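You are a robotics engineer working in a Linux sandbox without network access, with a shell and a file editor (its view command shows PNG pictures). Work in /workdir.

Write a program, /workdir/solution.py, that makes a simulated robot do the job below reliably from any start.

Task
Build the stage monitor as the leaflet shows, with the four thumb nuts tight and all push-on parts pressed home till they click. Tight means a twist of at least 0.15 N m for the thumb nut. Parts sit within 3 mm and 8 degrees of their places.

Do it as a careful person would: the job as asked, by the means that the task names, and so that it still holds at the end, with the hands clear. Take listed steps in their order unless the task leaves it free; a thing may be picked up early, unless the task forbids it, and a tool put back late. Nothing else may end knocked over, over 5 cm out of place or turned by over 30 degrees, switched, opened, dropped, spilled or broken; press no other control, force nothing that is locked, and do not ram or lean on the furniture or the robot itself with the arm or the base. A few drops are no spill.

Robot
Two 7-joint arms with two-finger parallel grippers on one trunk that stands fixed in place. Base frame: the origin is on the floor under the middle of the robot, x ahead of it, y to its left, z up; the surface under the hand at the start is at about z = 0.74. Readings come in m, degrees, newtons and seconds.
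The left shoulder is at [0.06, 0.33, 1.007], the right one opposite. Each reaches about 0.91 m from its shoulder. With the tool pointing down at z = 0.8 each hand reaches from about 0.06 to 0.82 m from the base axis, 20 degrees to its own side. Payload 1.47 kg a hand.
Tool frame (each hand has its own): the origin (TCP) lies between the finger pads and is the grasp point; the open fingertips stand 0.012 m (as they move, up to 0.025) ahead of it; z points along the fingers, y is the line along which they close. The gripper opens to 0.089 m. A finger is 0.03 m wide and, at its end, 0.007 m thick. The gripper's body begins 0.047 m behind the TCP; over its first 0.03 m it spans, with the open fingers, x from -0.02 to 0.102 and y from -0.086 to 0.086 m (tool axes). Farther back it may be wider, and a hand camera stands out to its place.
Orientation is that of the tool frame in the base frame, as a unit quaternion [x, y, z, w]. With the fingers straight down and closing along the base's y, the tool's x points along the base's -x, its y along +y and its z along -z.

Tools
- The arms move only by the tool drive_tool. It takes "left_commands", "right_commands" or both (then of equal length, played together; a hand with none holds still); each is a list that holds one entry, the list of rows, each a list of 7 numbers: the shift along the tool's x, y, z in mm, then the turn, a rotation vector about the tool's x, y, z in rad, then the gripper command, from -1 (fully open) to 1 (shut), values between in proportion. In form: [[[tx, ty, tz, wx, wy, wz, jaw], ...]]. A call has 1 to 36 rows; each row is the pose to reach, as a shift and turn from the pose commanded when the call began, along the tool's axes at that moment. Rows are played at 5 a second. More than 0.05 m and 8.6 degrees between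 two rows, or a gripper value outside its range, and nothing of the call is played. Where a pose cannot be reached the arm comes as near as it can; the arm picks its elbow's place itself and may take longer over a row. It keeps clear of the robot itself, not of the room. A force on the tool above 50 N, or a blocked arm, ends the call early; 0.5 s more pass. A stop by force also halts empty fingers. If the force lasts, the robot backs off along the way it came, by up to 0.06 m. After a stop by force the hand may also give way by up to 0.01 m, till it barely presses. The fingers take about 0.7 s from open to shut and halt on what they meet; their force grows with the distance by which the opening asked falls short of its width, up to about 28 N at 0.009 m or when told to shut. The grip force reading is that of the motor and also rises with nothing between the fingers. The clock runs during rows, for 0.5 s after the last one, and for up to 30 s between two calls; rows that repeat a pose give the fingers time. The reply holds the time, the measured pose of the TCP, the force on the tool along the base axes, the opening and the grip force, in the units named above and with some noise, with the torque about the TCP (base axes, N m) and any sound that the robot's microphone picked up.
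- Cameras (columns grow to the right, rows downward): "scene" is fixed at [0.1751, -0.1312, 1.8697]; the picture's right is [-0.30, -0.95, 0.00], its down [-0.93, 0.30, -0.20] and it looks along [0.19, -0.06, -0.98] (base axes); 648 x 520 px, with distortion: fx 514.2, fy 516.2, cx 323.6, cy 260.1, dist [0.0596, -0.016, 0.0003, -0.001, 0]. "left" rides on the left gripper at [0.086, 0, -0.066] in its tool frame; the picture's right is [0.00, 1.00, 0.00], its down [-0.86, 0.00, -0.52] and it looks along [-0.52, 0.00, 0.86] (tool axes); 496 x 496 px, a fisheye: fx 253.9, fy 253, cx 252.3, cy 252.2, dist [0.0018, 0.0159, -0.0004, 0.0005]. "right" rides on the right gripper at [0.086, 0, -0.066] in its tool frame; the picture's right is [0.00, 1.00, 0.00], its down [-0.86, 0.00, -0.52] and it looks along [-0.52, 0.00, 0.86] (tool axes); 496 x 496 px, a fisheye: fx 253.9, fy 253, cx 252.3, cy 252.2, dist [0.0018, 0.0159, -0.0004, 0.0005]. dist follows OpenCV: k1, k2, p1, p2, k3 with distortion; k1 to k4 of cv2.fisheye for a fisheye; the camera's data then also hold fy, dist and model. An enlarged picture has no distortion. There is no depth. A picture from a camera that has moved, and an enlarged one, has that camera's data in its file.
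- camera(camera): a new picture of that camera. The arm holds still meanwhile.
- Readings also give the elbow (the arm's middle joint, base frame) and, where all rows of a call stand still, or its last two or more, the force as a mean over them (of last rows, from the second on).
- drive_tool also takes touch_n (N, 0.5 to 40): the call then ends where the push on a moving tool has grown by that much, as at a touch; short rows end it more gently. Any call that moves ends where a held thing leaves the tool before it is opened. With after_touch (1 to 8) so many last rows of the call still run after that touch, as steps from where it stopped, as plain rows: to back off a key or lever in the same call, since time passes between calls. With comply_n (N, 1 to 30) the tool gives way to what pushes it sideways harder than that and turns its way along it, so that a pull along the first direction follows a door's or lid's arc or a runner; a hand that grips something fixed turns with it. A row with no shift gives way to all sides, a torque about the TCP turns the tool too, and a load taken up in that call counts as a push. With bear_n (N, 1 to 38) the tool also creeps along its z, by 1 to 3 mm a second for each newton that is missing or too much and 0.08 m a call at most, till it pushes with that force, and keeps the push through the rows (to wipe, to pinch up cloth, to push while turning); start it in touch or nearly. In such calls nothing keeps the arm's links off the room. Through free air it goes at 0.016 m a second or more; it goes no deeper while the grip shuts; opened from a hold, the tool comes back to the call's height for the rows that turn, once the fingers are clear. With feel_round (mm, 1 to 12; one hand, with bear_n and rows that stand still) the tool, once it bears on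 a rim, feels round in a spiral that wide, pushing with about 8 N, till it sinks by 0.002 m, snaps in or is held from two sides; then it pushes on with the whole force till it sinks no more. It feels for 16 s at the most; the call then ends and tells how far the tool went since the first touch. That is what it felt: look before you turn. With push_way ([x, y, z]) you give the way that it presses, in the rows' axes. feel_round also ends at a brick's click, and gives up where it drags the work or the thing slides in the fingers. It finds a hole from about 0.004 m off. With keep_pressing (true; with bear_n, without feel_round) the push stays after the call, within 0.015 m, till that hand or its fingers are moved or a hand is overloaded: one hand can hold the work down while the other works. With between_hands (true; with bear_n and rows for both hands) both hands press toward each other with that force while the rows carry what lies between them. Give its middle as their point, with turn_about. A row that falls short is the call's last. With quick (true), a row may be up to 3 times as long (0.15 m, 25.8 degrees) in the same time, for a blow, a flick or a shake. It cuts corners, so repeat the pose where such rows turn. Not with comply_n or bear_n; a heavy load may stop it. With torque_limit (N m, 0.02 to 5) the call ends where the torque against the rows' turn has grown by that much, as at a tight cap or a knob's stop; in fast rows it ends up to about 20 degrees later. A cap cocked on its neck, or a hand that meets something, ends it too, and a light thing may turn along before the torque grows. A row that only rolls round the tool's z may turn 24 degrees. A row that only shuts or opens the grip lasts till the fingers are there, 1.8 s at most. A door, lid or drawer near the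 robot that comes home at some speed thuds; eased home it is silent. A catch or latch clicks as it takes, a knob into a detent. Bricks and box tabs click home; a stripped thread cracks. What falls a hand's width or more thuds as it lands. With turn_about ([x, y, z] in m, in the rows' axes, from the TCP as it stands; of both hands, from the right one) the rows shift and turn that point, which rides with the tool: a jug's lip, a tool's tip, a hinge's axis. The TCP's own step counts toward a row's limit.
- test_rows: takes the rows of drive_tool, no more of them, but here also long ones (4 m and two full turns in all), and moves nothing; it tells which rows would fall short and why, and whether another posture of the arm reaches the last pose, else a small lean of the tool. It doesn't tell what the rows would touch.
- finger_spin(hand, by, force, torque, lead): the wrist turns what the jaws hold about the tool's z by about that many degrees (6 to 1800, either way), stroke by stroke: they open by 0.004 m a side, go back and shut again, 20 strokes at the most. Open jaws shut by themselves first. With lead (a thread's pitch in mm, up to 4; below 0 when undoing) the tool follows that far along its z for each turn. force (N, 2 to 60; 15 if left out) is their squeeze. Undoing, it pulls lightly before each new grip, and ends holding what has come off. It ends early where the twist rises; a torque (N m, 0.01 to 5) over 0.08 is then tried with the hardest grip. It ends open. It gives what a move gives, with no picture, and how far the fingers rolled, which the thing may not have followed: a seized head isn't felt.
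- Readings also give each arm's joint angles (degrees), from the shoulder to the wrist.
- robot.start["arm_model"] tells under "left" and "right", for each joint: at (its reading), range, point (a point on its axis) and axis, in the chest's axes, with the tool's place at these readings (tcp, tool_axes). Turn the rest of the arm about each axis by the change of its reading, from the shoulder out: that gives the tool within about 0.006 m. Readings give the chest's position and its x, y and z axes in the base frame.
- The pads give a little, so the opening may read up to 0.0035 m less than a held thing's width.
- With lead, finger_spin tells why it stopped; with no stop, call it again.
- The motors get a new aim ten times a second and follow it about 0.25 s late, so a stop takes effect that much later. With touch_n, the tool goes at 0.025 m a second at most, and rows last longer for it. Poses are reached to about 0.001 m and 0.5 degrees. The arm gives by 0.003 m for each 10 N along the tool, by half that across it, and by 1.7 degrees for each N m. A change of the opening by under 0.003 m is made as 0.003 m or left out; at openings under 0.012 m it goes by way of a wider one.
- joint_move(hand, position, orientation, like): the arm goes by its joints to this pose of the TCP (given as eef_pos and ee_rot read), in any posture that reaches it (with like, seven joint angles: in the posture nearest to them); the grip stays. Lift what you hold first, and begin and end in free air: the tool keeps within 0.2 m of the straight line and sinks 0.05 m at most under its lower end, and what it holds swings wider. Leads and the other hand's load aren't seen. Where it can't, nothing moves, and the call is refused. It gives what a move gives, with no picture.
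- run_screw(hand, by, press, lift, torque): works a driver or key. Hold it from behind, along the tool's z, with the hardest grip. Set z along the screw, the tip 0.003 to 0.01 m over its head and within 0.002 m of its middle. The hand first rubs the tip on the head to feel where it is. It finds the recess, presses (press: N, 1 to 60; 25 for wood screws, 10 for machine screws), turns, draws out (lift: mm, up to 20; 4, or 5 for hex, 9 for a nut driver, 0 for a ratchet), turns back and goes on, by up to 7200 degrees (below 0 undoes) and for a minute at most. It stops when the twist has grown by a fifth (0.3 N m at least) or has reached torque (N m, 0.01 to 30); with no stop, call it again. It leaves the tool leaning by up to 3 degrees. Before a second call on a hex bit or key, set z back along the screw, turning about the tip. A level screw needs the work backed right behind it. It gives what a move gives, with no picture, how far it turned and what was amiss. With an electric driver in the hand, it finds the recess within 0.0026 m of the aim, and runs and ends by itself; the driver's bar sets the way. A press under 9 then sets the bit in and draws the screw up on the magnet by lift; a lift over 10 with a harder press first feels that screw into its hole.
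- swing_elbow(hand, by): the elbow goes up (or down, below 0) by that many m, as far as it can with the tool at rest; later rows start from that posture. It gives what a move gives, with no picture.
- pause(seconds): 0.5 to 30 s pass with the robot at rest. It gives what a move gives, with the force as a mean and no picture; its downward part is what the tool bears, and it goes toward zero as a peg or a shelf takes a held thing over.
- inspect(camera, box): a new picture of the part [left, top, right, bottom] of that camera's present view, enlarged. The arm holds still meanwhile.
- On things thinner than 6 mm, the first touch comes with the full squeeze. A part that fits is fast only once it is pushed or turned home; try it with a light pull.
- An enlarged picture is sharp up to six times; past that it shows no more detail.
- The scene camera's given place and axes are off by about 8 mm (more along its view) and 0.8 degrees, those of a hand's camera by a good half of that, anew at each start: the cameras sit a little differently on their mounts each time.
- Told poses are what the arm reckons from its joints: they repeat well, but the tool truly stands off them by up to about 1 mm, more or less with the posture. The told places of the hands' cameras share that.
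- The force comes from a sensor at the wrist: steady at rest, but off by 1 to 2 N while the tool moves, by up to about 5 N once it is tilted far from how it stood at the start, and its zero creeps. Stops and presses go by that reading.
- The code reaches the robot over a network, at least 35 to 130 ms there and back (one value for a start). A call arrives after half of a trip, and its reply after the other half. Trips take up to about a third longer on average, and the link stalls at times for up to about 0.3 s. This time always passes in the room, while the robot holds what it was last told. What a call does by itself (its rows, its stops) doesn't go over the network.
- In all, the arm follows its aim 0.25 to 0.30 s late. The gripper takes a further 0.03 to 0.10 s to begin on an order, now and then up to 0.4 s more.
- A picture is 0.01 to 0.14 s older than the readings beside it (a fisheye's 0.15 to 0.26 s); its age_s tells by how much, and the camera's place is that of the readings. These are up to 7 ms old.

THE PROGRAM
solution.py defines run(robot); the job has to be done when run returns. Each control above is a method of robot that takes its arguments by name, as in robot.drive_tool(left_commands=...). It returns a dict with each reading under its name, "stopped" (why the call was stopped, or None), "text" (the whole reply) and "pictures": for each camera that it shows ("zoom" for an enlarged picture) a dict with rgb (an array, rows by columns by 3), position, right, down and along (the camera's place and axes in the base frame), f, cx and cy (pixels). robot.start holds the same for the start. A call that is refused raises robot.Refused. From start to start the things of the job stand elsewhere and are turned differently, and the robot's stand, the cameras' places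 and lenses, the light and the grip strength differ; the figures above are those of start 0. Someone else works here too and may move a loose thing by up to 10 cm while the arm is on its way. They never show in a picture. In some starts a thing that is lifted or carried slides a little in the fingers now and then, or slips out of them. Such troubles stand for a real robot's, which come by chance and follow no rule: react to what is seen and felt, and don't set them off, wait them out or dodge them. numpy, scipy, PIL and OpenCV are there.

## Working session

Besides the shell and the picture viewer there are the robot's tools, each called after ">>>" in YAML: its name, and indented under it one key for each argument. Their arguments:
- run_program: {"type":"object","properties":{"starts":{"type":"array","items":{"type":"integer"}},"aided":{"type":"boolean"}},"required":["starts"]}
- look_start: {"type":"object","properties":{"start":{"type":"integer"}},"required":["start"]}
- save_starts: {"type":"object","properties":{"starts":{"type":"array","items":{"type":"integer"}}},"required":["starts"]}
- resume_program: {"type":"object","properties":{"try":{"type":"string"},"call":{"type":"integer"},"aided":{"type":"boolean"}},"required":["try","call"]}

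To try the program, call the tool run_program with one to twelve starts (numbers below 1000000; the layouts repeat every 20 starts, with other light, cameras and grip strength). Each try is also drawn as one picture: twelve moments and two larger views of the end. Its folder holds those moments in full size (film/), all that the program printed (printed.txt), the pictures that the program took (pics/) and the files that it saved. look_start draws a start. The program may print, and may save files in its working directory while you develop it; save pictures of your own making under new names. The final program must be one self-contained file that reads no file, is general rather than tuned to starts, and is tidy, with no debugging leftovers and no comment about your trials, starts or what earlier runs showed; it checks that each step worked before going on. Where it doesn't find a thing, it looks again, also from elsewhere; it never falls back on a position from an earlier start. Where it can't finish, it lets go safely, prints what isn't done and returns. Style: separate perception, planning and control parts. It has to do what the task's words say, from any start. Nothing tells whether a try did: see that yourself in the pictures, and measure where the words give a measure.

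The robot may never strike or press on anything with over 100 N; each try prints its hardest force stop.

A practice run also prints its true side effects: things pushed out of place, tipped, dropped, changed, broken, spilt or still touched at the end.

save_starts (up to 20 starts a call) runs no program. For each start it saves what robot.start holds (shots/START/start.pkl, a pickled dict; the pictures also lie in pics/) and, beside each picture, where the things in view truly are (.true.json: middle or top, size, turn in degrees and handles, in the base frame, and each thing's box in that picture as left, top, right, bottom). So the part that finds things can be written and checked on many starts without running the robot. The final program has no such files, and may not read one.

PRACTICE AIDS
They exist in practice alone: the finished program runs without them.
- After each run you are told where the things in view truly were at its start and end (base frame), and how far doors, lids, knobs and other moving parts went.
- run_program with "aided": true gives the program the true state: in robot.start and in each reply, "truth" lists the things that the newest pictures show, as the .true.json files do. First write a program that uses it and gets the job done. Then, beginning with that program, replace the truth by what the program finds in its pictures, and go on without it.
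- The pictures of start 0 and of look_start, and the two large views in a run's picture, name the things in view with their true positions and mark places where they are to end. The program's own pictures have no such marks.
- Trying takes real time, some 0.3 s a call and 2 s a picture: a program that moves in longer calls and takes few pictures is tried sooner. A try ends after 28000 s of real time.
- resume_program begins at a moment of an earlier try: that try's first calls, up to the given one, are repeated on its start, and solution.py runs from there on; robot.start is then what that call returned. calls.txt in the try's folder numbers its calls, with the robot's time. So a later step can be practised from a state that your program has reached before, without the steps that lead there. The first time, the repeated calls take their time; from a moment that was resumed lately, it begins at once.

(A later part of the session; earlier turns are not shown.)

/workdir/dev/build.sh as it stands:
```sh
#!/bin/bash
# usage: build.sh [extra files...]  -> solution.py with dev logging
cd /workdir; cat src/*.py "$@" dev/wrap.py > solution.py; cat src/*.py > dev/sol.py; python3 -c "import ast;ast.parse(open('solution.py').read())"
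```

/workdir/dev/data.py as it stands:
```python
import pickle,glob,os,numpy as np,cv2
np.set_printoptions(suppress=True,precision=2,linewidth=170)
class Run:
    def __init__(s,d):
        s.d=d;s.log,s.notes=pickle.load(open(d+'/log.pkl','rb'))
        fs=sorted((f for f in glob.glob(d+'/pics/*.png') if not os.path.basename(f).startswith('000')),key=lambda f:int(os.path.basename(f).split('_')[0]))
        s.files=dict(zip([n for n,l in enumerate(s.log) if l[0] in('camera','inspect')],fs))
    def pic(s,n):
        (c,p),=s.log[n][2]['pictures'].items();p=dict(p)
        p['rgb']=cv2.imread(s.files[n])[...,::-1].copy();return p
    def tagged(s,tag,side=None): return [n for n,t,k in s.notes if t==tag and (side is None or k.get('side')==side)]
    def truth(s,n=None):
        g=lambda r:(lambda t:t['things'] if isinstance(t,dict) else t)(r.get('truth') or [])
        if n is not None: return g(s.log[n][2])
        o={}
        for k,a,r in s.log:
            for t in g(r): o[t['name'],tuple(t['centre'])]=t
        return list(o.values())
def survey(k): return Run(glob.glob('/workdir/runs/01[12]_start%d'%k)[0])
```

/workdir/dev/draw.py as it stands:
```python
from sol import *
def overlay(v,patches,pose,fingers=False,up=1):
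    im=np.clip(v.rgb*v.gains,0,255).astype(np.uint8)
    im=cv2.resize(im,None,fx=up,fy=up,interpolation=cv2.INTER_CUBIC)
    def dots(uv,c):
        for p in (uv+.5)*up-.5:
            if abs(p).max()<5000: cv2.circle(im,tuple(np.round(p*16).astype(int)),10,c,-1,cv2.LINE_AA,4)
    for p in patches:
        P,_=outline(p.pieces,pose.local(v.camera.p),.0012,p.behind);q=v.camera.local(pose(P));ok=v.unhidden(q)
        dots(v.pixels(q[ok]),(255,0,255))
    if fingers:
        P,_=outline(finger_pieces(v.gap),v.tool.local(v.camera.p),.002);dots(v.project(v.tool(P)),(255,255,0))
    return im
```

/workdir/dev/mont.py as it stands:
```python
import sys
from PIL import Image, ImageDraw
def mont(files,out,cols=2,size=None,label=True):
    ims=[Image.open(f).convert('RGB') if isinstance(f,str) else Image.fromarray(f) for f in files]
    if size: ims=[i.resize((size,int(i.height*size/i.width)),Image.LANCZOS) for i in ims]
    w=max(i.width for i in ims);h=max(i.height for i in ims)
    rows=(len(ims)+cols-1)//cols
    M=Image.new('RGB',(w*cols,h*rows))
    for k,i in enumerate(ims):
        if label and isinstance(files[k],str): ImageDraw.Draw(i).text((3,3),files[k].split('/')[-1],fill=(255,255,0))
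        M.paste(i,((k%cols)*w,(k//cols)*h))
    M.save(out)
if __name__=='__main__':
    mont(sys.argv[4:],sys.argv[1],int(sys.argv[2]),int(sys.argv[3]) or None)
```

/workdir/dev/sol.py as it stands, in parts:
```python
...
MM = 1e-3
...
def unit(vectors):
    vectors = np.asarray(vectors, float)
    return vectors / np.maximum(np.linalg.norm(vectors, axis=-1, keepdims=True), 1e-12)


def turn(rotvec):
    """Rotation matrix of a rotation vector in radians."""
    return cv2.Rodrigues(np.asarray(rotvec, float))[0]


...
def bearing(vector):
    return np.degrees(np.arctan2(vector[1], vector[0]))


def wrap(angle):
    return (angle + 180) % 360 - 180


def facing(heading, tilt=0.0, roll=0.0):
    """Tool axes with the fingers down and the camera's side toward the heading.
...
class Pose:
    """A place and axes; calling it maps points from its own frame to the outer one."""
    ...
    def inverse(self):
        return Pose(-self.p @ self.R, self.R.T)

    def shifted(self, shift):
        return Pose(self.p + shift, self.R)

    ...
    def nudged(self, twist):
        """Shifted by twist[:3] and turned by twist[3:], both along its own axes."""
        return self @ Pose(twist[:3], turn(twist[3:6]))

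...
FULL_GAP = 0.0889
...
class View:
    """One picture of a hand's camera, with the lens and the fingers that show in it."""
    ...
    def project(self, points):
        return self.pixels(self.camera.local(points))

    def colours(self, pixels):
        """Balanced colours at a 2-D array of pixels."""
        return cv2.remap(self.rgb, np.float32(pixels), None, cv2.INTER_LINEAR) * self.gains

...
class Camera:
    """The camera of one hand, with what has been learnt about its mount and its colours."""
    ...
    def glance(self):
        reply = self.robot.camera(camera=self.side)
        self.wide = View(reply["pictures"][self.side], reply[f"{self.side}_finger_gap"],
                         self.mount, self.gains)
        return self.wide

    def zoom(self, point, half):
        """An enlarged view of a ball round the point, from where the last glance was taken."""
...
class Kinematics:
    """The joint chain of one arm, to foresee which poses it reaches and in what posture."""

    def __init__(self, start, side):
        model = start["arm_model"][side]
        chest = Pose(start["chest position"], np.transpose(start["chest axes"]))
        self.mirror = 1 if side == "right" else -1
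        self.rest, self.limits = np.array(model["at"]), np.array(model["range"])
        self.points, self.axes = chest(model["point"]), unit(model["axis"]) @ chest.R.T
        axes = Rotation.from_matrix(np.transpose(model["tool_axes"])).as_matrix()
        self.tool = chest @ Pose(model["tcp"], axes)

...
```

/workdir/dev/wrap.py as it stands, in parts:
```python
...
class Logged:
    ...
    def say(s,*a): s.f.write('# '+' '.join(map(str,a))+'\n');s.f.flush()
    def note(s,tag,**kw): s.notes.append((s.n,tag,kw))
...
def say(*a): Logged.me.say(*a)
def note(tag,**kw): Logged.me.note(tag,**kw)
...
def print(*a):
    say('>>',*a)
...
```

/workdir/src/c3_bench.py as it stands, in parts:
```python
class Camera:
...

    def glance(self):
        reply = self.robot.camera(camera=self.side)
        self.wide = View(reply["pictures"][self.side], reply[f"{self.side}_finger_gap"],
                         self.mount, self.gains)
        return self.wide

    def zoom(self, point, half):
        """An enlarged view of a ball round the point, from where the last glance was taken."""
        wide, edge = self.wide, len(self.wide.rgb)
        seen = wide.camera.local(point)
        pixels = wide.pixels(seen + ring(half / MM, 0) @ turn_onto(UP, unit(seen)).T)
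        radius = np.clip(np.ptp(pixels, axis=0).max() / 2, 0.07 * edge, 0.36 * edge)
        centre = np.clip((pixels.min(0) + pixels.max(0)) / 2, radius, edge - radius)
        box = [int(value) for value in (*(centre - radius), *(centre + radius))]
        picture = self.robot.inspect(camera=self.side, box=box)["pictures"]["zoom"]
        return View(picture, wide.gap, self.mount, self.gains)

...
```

View /tmp/m.png

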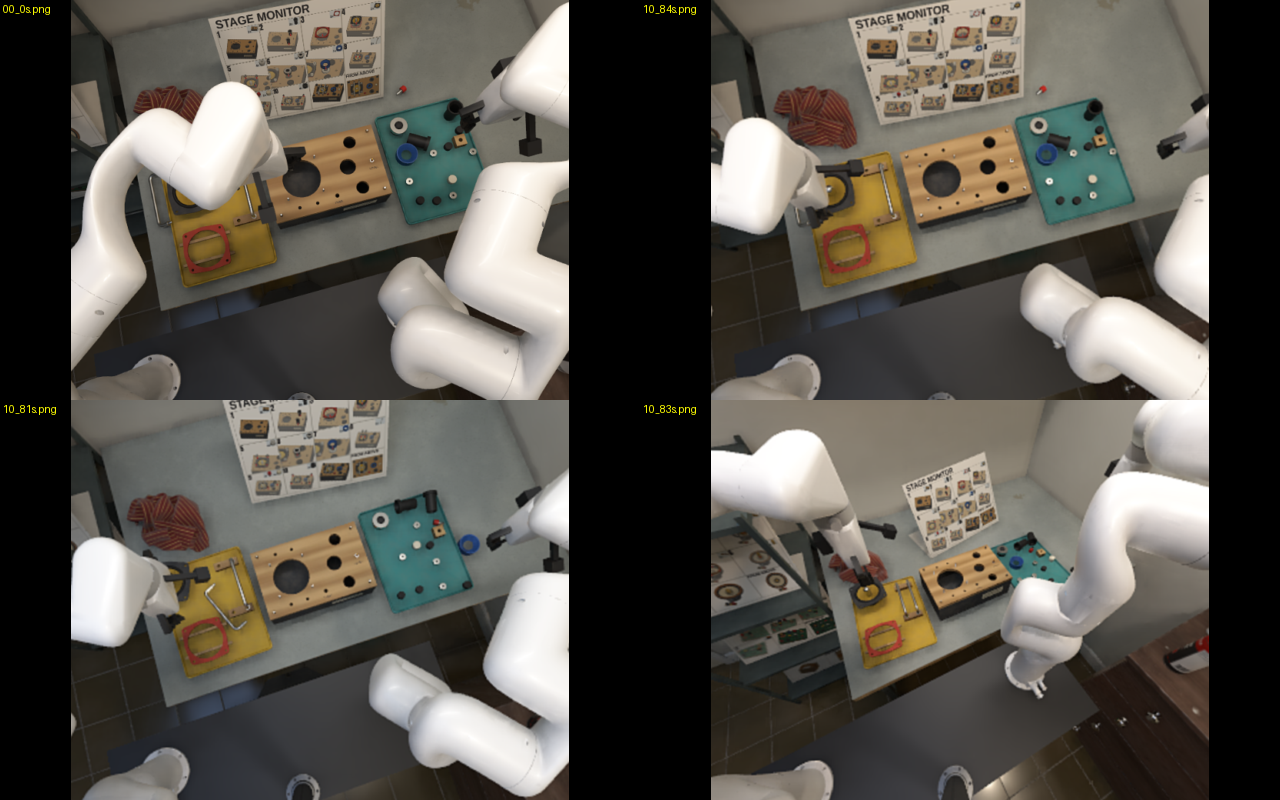

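```bash
cd /workdir && cat > src/d1_kin.py <<'E'
# ======================================================================================
# Planning
# ======================================================================================

class Arm:
    """The joint chain of one arm, to foresee which poses it reaches and in what posture."""

    def __init__(self, start, side):
        model = start["arm_model"][side]
        chest = Pose(start["chest position"], np.transpose(start["chest axes"]))
        self.side, self.mirror = side, 1 if side == "right" else -1
        self.rest, self.limits = np.array(model["at"]), np.array(model["range"])
        self.points, self.axes = chest(model["point"]), unit(model["axis"]) @ chest.R.T
        axes = Rotation.from_matrix(np.transpose(model["tool_axes"])).as_matrix()
        self.tool = chest @ Pose(model["tcp"], axes)
        self.shoulder = self.points[0]

    def forward(self, joints):
        """For rows of joint angles: the tool's place and axes, and each joint's point and axis."""
        R, p, points, axes = np.tile(np.eye(3), (len(joints), 1, 1)), 0, [], []
        for point, axis, angles in zip(self.points, self.axes, np.radians(joints - self.rest).T):
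            points.append(R @ point + p)
            axes.append(R @ axis)
            K = np.cross(np.eye(3), axis)
            R = R @ (np.eye(3) + np.multiply.outer(np.sin(angles), K)
                     + np.multiply.outer(1 - np.cos(angles), K @ K))
            p = points[-1] - R @ point
        return R @ self.tool.p + p, R @ self.tool.R, np.stack(points, 1), np.stack(axes, 1)

    def solve(self, places, turns, joints):
        """Joint angles near the given ones, the third kept, for rows of tool poses; else NaN."""
        joints, free, open_rows = joints.copy(), [0, 1, 3, 4, 5, 6], np.arange(len(joints))
        for _ in range(25):
            p, R, points, axes = self.forward(joints[open_rows])
            twists = Rotation.from_matrix(turns[open_rows] @ R.transpose(0, 2, 1)).as_rotvec()
            errors = np.c_[places[open_rows] - p, 0.3 * twists]
            J = np.dstack([np.cross(axes, p[:, None] - points), 0.3 * axes])[:, free]
            steps = np.degrees(np.linalg.solve(J @ J.transpose(0, 2, 1) + 1e-4 * np.eye(6),
                                               J @ errors[..., None])[..., 0])
            steps *= 25 / np.maximum(abs(steps).max(1, keepdims=True), 25)
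            joints[np.ix_(open_rows, free)] += steps
            open_rows = open_rows[np.linalg.norm(errors, axis=1) > 3e-4]
            if not len(open_rows):
                break
        joints[open_rows] = np.nan
        return wrap(joints)

    def strain(self, joints):
        """0 for an easy posture, more near the joints' limits or a straight elbow, or infinite."""
        room = np.minimum(joints - self.limits[:, 0], self.limits[:, 1] - joints)
        room[:, 3] = np.minimum(room[:, 3], (joints[:, 3] - 20) / 2)
        room = room.min(1)
        strain = np.maximum(30 - room, 0) ** 2 / 200 + abs(joints[:, 2]) / 45
        return np.where(room > 5, strain, np.inf)

    def postures(self, poses):
        """For each tool pose the easiest joint angles, and their strain."""
        swivels = np.array([0, -25, 25, -50, 50])
        places = np.repeat([pose.p for pose in poses], len(swivels), 0)
        turns = np.repeat([pose.R for pose in poses], len(swivels), 0)
        reach = places - 0.25 * turns[:, :, 2] - self.shoulder
        level = turns[:, :, 0] - turns[:, :, 2] * turns[:, 2:, 0] / (turns[:, 2:, 2] - 1.001)
        joints = np.tile([0.0, 0, 0, 110, 0, 70, 0], (len(places), 1))
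        joints[:, 2] = np.tile(swivels, len(poses))
        joints[:, 0] = self.mirror * bearing(reach.T) - joints[:, 2]
        joints[:, 6] = wrap(self.mirror * (bearing(reach.T) - bearing(level.T)))
        joints = self.solve(places, turns, joints)
        strain = self.strain(joints).reshape(len(poses), -1)
        best = np.arange(len(poses)) * len(swivels) + strain.argmin(1)
        return joints[best], strain.min(1)

    def posture(self, pose):
        joints, strain = self.postures([pose])
        return joints[0] if np.isfinite(strain[0]) else None


E
rm src/d_kin.py
cat > src/e_hand.py <<'E'
# ======================================================================================
# Control
# ======================================================================================

class Mishap(Exception):
    """A step did not go as planned."""


def line(start, goal, step, swing=8.0):
    """Evenly spaced poses that lead from start to goal."""
    twist = Rotation.from_matrix(start.R.T @ goal.R).as_rotvec()
    count = max(np.linalg.norm(goal.p - start.p) / step, np.degrees(np.linalg.norm(twist)) / swing)
    shares = np.linspace(0, 1, int(count) + 2)[1:]
    return [Pose(start.p + (goal.p - start.p) * s, start.R @ turn(twist * s)) for s in shares]


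class Hand:
    """Moves one arm and its gripper, and keeps their latest readings."""

    def __init__(self, robot, side):
        self.robot, self.side = robot, side
        self.arm, self.camera = Arm(robot.start, side), Camera(robot, side)
        self.jaw, self.clicks = -1.0, 0
        self.read(robot.start)

    def read(self, reply):
        self.pose = Pose(reply[f"{self.side}_eef_pos"],
                         Rotation.from_quat(reply[f"{self.side}_ee_rot"]).as_matrix())
        self.joints = np.array(reply[f"{self.side}_joint angles"])
        self.force = np.array(reply[f"{self.side}_contact_force"])
        self.gap = reply[f"{self.side}_finger_gap"]
        self.clicks += sum(line.count("snap") for line in reply["text"].splitlines()
                           if line.startswith("heard"))
        return reply["stopped"]

    def drive(self, poses, **options):
        """Goes through the poses, taken from where the tool is; tells why it stopped, if it did."""
        for first in range(0, len(poses), 36):
            steps = [self.pose.inverse() @ pose for pose in poses[first:first + 36]]
            rows = [[*(step.p / MM).tolist(), *Rotation.from_matrix(step.R).as_rotvec().tolist(),
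                     self.jaw] for step in steps]
            stopped = self.read(self.robot.drive_tool(**{f"{self.side}_commands": [rows]}, **options))
            if stopped:
                return stopped
        return None

    def follow(self, poses):
        """Goes through the poses in free air and comes to rest."""
        stopped = self.drive([*poses, poses[-1]])
        if stopped:
            raise Mishap(f"the {self.side} hand {stopped}")

    def glide(self, goal, step=0.03):
        self.follow(line(self.pose, goal, step))

    def swing(self, goal, joints):
        stopped = self.read(self.robot.joint_move(
            hand=self.side, position=goal.p.tolist(), like=joints.tolist(),
            orientation=Rotation.from_matrix(goal.R).as_quat().tolist()))
        if stopped:
            raise Mishap(f"the {self.side} hand {stopped}")

    def feel(self, goal, force, step=3 * MM):
        """Moves toward the goal till it is there or pushes with the force; tells if it touched."""
        return bool(self.drive(line(self.pose, goal, step), touch_n=force))

    def set_gap(self, gap):
        self.jaw = float(np.clip(1 - 2 * gap / FULL_GAP, -1, 1))
        self.drive([self.pose] * 2)

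    def look(self):
        self.read(self.robot.pause(seconds=0.5))
        return self.camera.glance()


E
cat > dev/exp_shape.py <<'E'
def run(robot):
    L,R=Hand(robot,'left'),Hand(robot,'right')
    def jm(h,p):
        q=h.arm.posture(p);say('like',q.round());h.swing(p,q)
    jm(L,Pose([.45,-.1,1.0],facing(180)))
    jm(R,Pose([.45,-.42,1.0],facing(90,100)))
    for h in(180,-90):
        jm(L,Pose([.45,-.1,1.0],facing(h)))
        for g in(.089,.055,.022):
            L.set_gap(g);R.look();R.camera.zoom(np.array([.45,-.1,1.09]),.15);note('shape',p=L.pose.p,R=L.pose.R,g=L.gap)
    # hand-over
    P=np.array([.42,-.08,.98])
    jm(R,Pose([.4,-.45,1.05],facing(180)))
    L.set_gap(.01);R.set_gap(.03)
    for hl,hr in((0,180),(180,0)):
        sg=1 if hl==0 else -1
        a=Pose(P+[.045*sg,0,0],turn([np.radians(-45),0,0])@facing(hl));b=Pose(P,turn([np.radians(45),0,0])@facing(hr))
        try:
            jm(L,a);jm(R,b.nudged([0,0,-.08,0,0,0]));R.look();note('over')
            R.glide(b,.01);say('err',(R.pose.p-b.p)*1e3,(L.pose.p-a.p)*1e3);R.look();note('over');L.look();note('over');robot.camera(camera='scene')
            R.glide(b.shifted([.01*sg,0,0]),.01);say('err',(R.pose.p-b.p)*1e3)
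            R.glide(b.nudged([0,0,-.12,0,0,0]))
        except Exception as e: say('EXC',e)
    jm(L,Pose([.25,.3,1.05],facing(180)))
    # rows versus posture
    jm(R,Pose([.45,-.55,.95],facing(180)))
    for goal in(Pose([.45,-.3,.95],facing(30)),Pose([.42,-.25,.95],facing(60,85)),Pose([.6,-.6,.95],facing(-90,20)),Pose([.42,-.25,.95],facing(180,-35)),Pose([.42,-.25,.95],facing(0,80))):
        q=R.arm.posture(goal);say('goal',None if q is None else q.round())
        if q is None: continue
        n=int(abs(q-R.joints).max()/6)+8;p,Rs,_,_=R.arm.forward(np.linspace(R.joints,q,n))
        R.follow([Pose(a,b) for a,b in zip(np.linspace(R.pose.p,goal.p,n),Rs)][1:-1]+[goal]);say('got',R.joints.round(),(R.pose.p-goal.p)*1e3)
E
dev/build.sh dev/exp_shape.py; cd dev; python3 - <<'E'
from sol import *
import pickle,time
s=pickle.load(open('../shots/0/start.pkl','rb'));A=Arm(s,'right');L=Arm(s,'left')
print(A.forward(np.array([s['right_joint angles']]))[0],s['right_eef_pos'])
P=[Pose([.45,-.42,1.0],facing(h,t)) for h in range(0,360,15) for t in(0,30,60,90,-30)]
t=time.time();q,st=A.postures(P);print(time.time()-t);print(st.reshape(24,5).T.round(1))
print(A.posture(Pose([.45,-.42,1.0],facing(90,100))))
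for h in(0,180): print(L.posture(Pose([.45,-.08,.98],turn([np.radians(-45),0,0])@facing(h))),A.posture(Pose([.45,-.08,.98],turn([np.radians(45),0,0])@facing(h))))
E
```

```text
[[ 0.35543952 -0.53369015  1.12599338]] [0.3556, -0.5333, 1.1258]
0.025501728057861328
[[0.  0.  0.  0.  0.  0.  0.  0.  0.  0.  1.1 2.5 1.3 0.2 0.  0.  0.  0.
  0.  0.  0.  0.  0.  0. ]
 [0.  0.  0.  0.  0.  0.  0.  0.  0.  0.7 2.1 4.1 2.6 1.1 0.1 0.  0.  0.
  0.  0.  0.  0.  0.  0.1]
 [0.4 0.6 0.1 0.  0.  0.  0.  0.  0.1 0.6 1.2 1.6 1.3 0.7 0.2 0.  0.  0.
  0.  0.  0.  0.4 0.6 0.8]
 [2.7 1.8 0.4 0.  0.  0.  0.  0.  0.  0.5 1.7 inf 2.2 0.7 0.1 0.  0.  0.
  0.  0.  0.2 1.4 2.6 inf]
 [0.  0.  0.  0.  0.  0.  0.  0.  0.  0.  0.  1.1 0.4 0.  0.  0.  0.  0.
  0.  0.  0.  0.  0.  0. ]]
[ -44.79540281   32.95534716    0.          105.75022561   59.79651226
  126.05104983 -144.61589597]
[ 37.43154436   3.86578036   0.         121.68740733  59.91527552
  40.4633481   -5.4469508 ] [ 16.10830873  -9.02749656   0.         134.21278139  55.61627128
  55.41256307 -17.4741071 ]
None [ 16.1172779   -9.01956995   0.         134.19249653  55.61155432
  55.41351845 162.54330804]
```

>>> run_program:
  starts: [3]
  aided: true

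```text
start 3: the program ran to its end; ended at 11 s after 6 calls; force stops 0; side effects: none; picture: runs/013_start3/film.png
truly, at the start (base frame, m): woofer gasket middle [0.41, 0.152, 0.755], turned -94.0 degrees; yellow-cone woofer middle [0.561, 0.142, 0.782], turned -94.0 degrees; dome tweeter middle [0.587, -0.445, 0.763], turned -90.0 degrees; port tube middle [0.603, -0.529, 0.764], turned 153.0 degrees; port tube middle [0.587, -0.6, 0.774], turned -90.0 degrees; thumb nut middle [0.43, -0.43, 0.751], turned -90.0 degrees; thumb nut middle [0.43, -0.486, 0.751], turned -90.0 degrees; thumb nut middle [0.457, -0.551, 0.751], turned 100.0 degrees; thumb nut middle [0.43, -0.598, 0.751], turned -90.0 degrees; tweeter horn middle [0.482, -0.456, 0.757], turned -91.0 degrees; guard bar middle [0.524, 0.046, 0.771], turned -94.0 degrees; guard bar middle [0.522, 0.004, 0.771], turned -94.0 degrees; rubber bumper middle [0.456, -0.667, 0.748], turned -13.0 degrees; rubber bumper middle [0.375, -0.472, 0.753], turned -40.0 degrees; rubber bumper middle [0.402, -0.547, 0.753], turned 4.0 degrees; rubber bumper middle [0.357, -0.566, 0.753], turned 10.0 degrees
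truly, at the end (base frame, m): woofer gasket middle [0.41, 0.152, 0.755], turned -94.0 degrees; yellow-cone woofer middle [0.561, 0.142, 0.782], turned -94.0 degrees; dome tweeter middle [0.587, -0.445, 0.763], turned -90.0 degrees; port tube middle [0.603, -0.529, 0.764], turned 153.0 degrees; port tube middle [0.587, -0.6, 0.774], turned -90.0 degrees; thumb nut middle [0.43, -0.486, 0.751], turned -90.0 degrees; thumb nut middle [0.457, -0.551, 0.751], turned 100.0 degrees; thumb nut middle [0.43, -0.598, 0.751], turned -90.0 degrees; tweeter horn middle [0.482, -0.456, 0.757], turned -91.0 degrees; guard bar middle [0.524, 0.046, 0.771], turned -94.0 degrees; guard bar middle [0.522, 0.004, 0.771], turned -94.0 degrees; rubber bumper middle [0.456, -0.667, 0.748], turned -13.0 degrees; rubber bumper middle [0.375, -0.472, 0.753], turned -40.0 degrees; rubber bumper middle [0.402, -0.547, 0.753], turned 4.0 degrees; rubber bumper middle [0.357, -0.566, 0.753], turned 10.0 degrees; level knob middle [0.529, -0.514, 0.753], turned 75.0 degrees
Traceback (most recent call last):
  File "solution.py", line 1035, in run
    try: _inner(robot)
         ~~~~~~^^^^^^^
  File "solution.py", line 975, in run
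    L.set_gap(g);R.look();R.camera.zoom(np.array([.45,-.1,1.09]),.15);note('shape',p=L.pose.p,R=L.pose.R,g=L.gap)
                 ~~~~~~^^
  File "solution.py", line 963, in look
    return self.camera.glance()
           ~~~~~~~~~~~~~~~~~~^^
  File "solution.py", line 687, in glance
    self.wide = View(reply["pictures"][self.side], reply[f"{self.side}_finger_gap"],
                                                   ~~~~~^^^^^^^^^^^^^^^^^^^^^^^^^^^
KeyError: 'right_finger_gap'
```

```bash
cd /workdir && python3 - <<'E'
p='src/c3_bench.py';s=open(p).read()
a=s.index('    def glance(');b=s.index('    def zoom(')
s=s[:a]+'''    def glance(self, gap):
        picture = self.robot.camera(camera=self.side)["pictures"][self.side]
        self.wide = View(picture, gap, self.mount, self.gains)
        return self.wide

'''+s[b:]
open(p,'w').write(s)
E
sed -i 's/return self.camera.glance()/return self.camera.glance(self.gap)/' src/e_hand.py; dev/build.sh dev/exp_shape.py
```

```text
(no output)
```

>>> run_program:
  starts: [3]
  aided: true

```text
start 3: the program ran to its end; ended at 88 s after 52 calls; force stops 0; side effects: none; picture: runs/014_start3/film.png
truly, at the start (base frame, m): woofer gasket middle [0.41, 0.152, 0.755], turned -94.0 degrees; yellow-cone woofer middle [0.561, 0.142, 0.782], turned -94.0 degrees; dome tweeter middle [0.587, -0.445, 0.763], turned -90.0 degrees; port tube middle [0.603, -0.529, 0.764], turned 153.0 degrees; port tube middle [0.587, -0.6, 0.774], turned -90.0 degrees; thumb nut middle [0.43, -0.43, 0.751], turned -90.0 degrees; thumb nut middle [0.43, -0.486, 0.751], turned -90.0 degrees; thumb nut middle [0.457, -0.551, 0.751], turned 100.0 degrees; thumb nut middle [0.43, -0.598, 0.751], turned -90.0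 degrees; tweeter horn middle [0.482, -0.456, 0.757], turned -91.0 degrees; guard bar middle [0.524, 0.046, 0.771], turned -94.0 degrees; guard bar middle [0.522, 0.004, 0.771], turned -94.0 degrees; rubber bumper middle [0.456, -0.667, 0.748], turned -13.0 degrees; rubber bumper middle [0.375, -0.472, 0.753], turned -40.0 degrees; rubber bumper middle [0.402, -0.547, 0.753], turned 4.0 degrees; rubber bumper middle [0.357, -0.566, 0.753], turned 10.0 degrees
truly, at the end (base frame, m): woofer gasket middle [0.41, 0.152, 0.755], turned -94.0 degrees; yellow-cone woofer middle [0.561, 0.142, 0.782], turned -94.0 degrees; dome tweeter middle [0.587, -0.445, 0.763], turned -90.0 degrees; port tube middle [0.603, -0.529, 0.764], turned 153.0 degrees; port tube middle [0.587, -0.6, 0.774], turned -90.0 degrees; thumb nut middle [0.43, -0.43, 0.751], turned -90.0 degrees; thumb nut middle [0.43, -0.486, 0.751], turned -90.0 degrees; thumb nut middle [0.457, -0.551, 0.751], turned 100.0 degrees; thumb nut middle [0.43, -0.598, 0.751], turned -90.0 degrees; tweeter horn middle [0.482, -0.456, 0.757], turned -91.0 degrees; guard bar middle [0.524, 0.046, 0.771], turned -94.0 degrees; guard bar middle [0.522, 0.004, 0.771], turned -94.0 degrees; rubber bumper middle [0.456, -0.667, 0.748], turned -13.0 degrees; rubber bumper middle [0.375, -0.472, 0.753], turned -40.0 degrees; rubber bumper middle [0.402, -0.547, 0.753], turned 4.0 degrees; rubber bumper middle [0.357, -0.566, 0.753], turned 10.0 degrees
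```

```bash
cd /workdir; cut -c1-330 runs/014_start3/log.txt | tail -32; cd dev; python3 - <<'E'
from fake import *
r=Run('/workdir/runs/014_start3');ims=[]
for n,t,k in r.notes:
    if t=='shape':
        v=View(r.pic(n),.089);T=Pose(k['p'],k['R']);a,z=np.meshgrid(np.arange(-130,130,.6),np.arange(-230,50,.6))
        side=abs(T.R[0,0])>.7
        P=T(np.dstack([a,a*0,z] if side else [a*0,a,z])*1e-3);im=np.clip(v.colours(v.project(P))*1.3,0,255).astype(np.uint8).copy()
        for u in range(-120,121,20):
            x=int((u+130)/.6);im[::4,x]=(255,255,0);cv2.putText(im,str(u),(x-10,10),0,.3,(255,0,255))
        for w in range(-220,41,20):
            y=int((w+230)/.6);im[y,::4]=(255,255,0);cv2.putText(im,str(w),(0,y),0,.3,(255,0,255))
        ims.append(im)
mont(ims,'/tmp/m.png',3)
E
```

```text
# like [-59. -37.  50. 133.  69.  94. 153.]
33 39 r joint p [420.0, -136.1, 1036.7] h-180 t45 F [0, 0, 0] gap 30.0   
34 40 r pause p [420.1, -136.6, 1036.7] h-180 t45 F [0, 0, 0] gap 30.0 {'seconds': 0.5}  
36 43 r drive p [419.5, -80.0, 980.2] h-180 t45 F [0, 0, 0] gap 30.0   
# err [-0.5  0.   0.2] [ 0.1  0.3 -0.1]
37 44 r pause p [419.5, -80.1, 980.3] h-180 t45 F [0, 0, 0] gap 30.0 {'seconds': 0.5}  
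39 45 r pause p [419.6, -80.1, 980.3] h-180 t45 F [0, 0, 0] gap 30.0 {'seconds': 0.5}  
42 46 r drive p [430.5, -79.3, 980.0] h-180 t45 F [0, 0, 0] gap 30.0   
# err [10.5  0.7  0. ]
43 48 r drive p [419.9, -165.8, 1064.0] h180 t45 F [1, 0, 0] gap 30.0   
# EXC 'NoneType' object has no attribute 'round'
# like [  62.  -69.  -25.  144.  -24.  102. -133.]
44 51 l joint p [249.5, 299.9, 1049.6] h-180 t0 F [-1, 0, 0] gap 9.2   
# like [-29.  -3.   0. 123.   0.  60. 151.]
45 53 r joint p [449.5, -550.4, 949.7] h-180 t0 F [0, 0, 0] gap 30.0   
# goal [  4. -14.   0. 134.   0.  59. -26.]
46 61 r drive p [451.0, -299.2, 950.1] h30 t0 F [0, 0, 0] gap 30.0   
47 62 r drive p [450.1, -300.3, 950.1] h30 t0 F [0, 0, 0] gap 30.0   
# got [  3. -14.   2. 134.   0.  60. -26.] [ 0.1 -0.3  0.1]
# goal [ -28.   -9.    0.  161.   90.   85. -152.]
48 68 r drive p [419.9, -250.2, 950.6] h58 t85 F [0, 0, 0] gap 30.0   
# got [  -6.   -9.  -22.  161.   88.   82. -152.] [-0.1 -0.2  0.6]
# goal [-21.  21.   0.  95. -22.  58.  80.]
49 76 r drive p [562.6, -530.6, 949.5] h-56 t7 F [0, 0, 0] gap 30.0   
50 78 r drive p [599.4, -600.4, 950.2] h-90 t20 F [0, 0, 0] gap 30.0   
# got [ 18.  28. -47.  96.   3.  55.  65.] [-0.6 -0.4  0.2]
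# goal [  13.  -40.    0.  168.  -23.   19. -147.]
51 86 r drive p [444.9, -300.2, 948.1] h136 t29 F [0, 0, 0] gap 30.0   
52 88 r drive p [420.8, -250.0, 950.1] h180 t35 F [0, 0, -1] gap 30.0   
# got [  40.  -43.  -29.  164.  -59.   31. -122.] [0.8 0.  0.1]
# goal None
# wall 71 sim 88 calls 52
```

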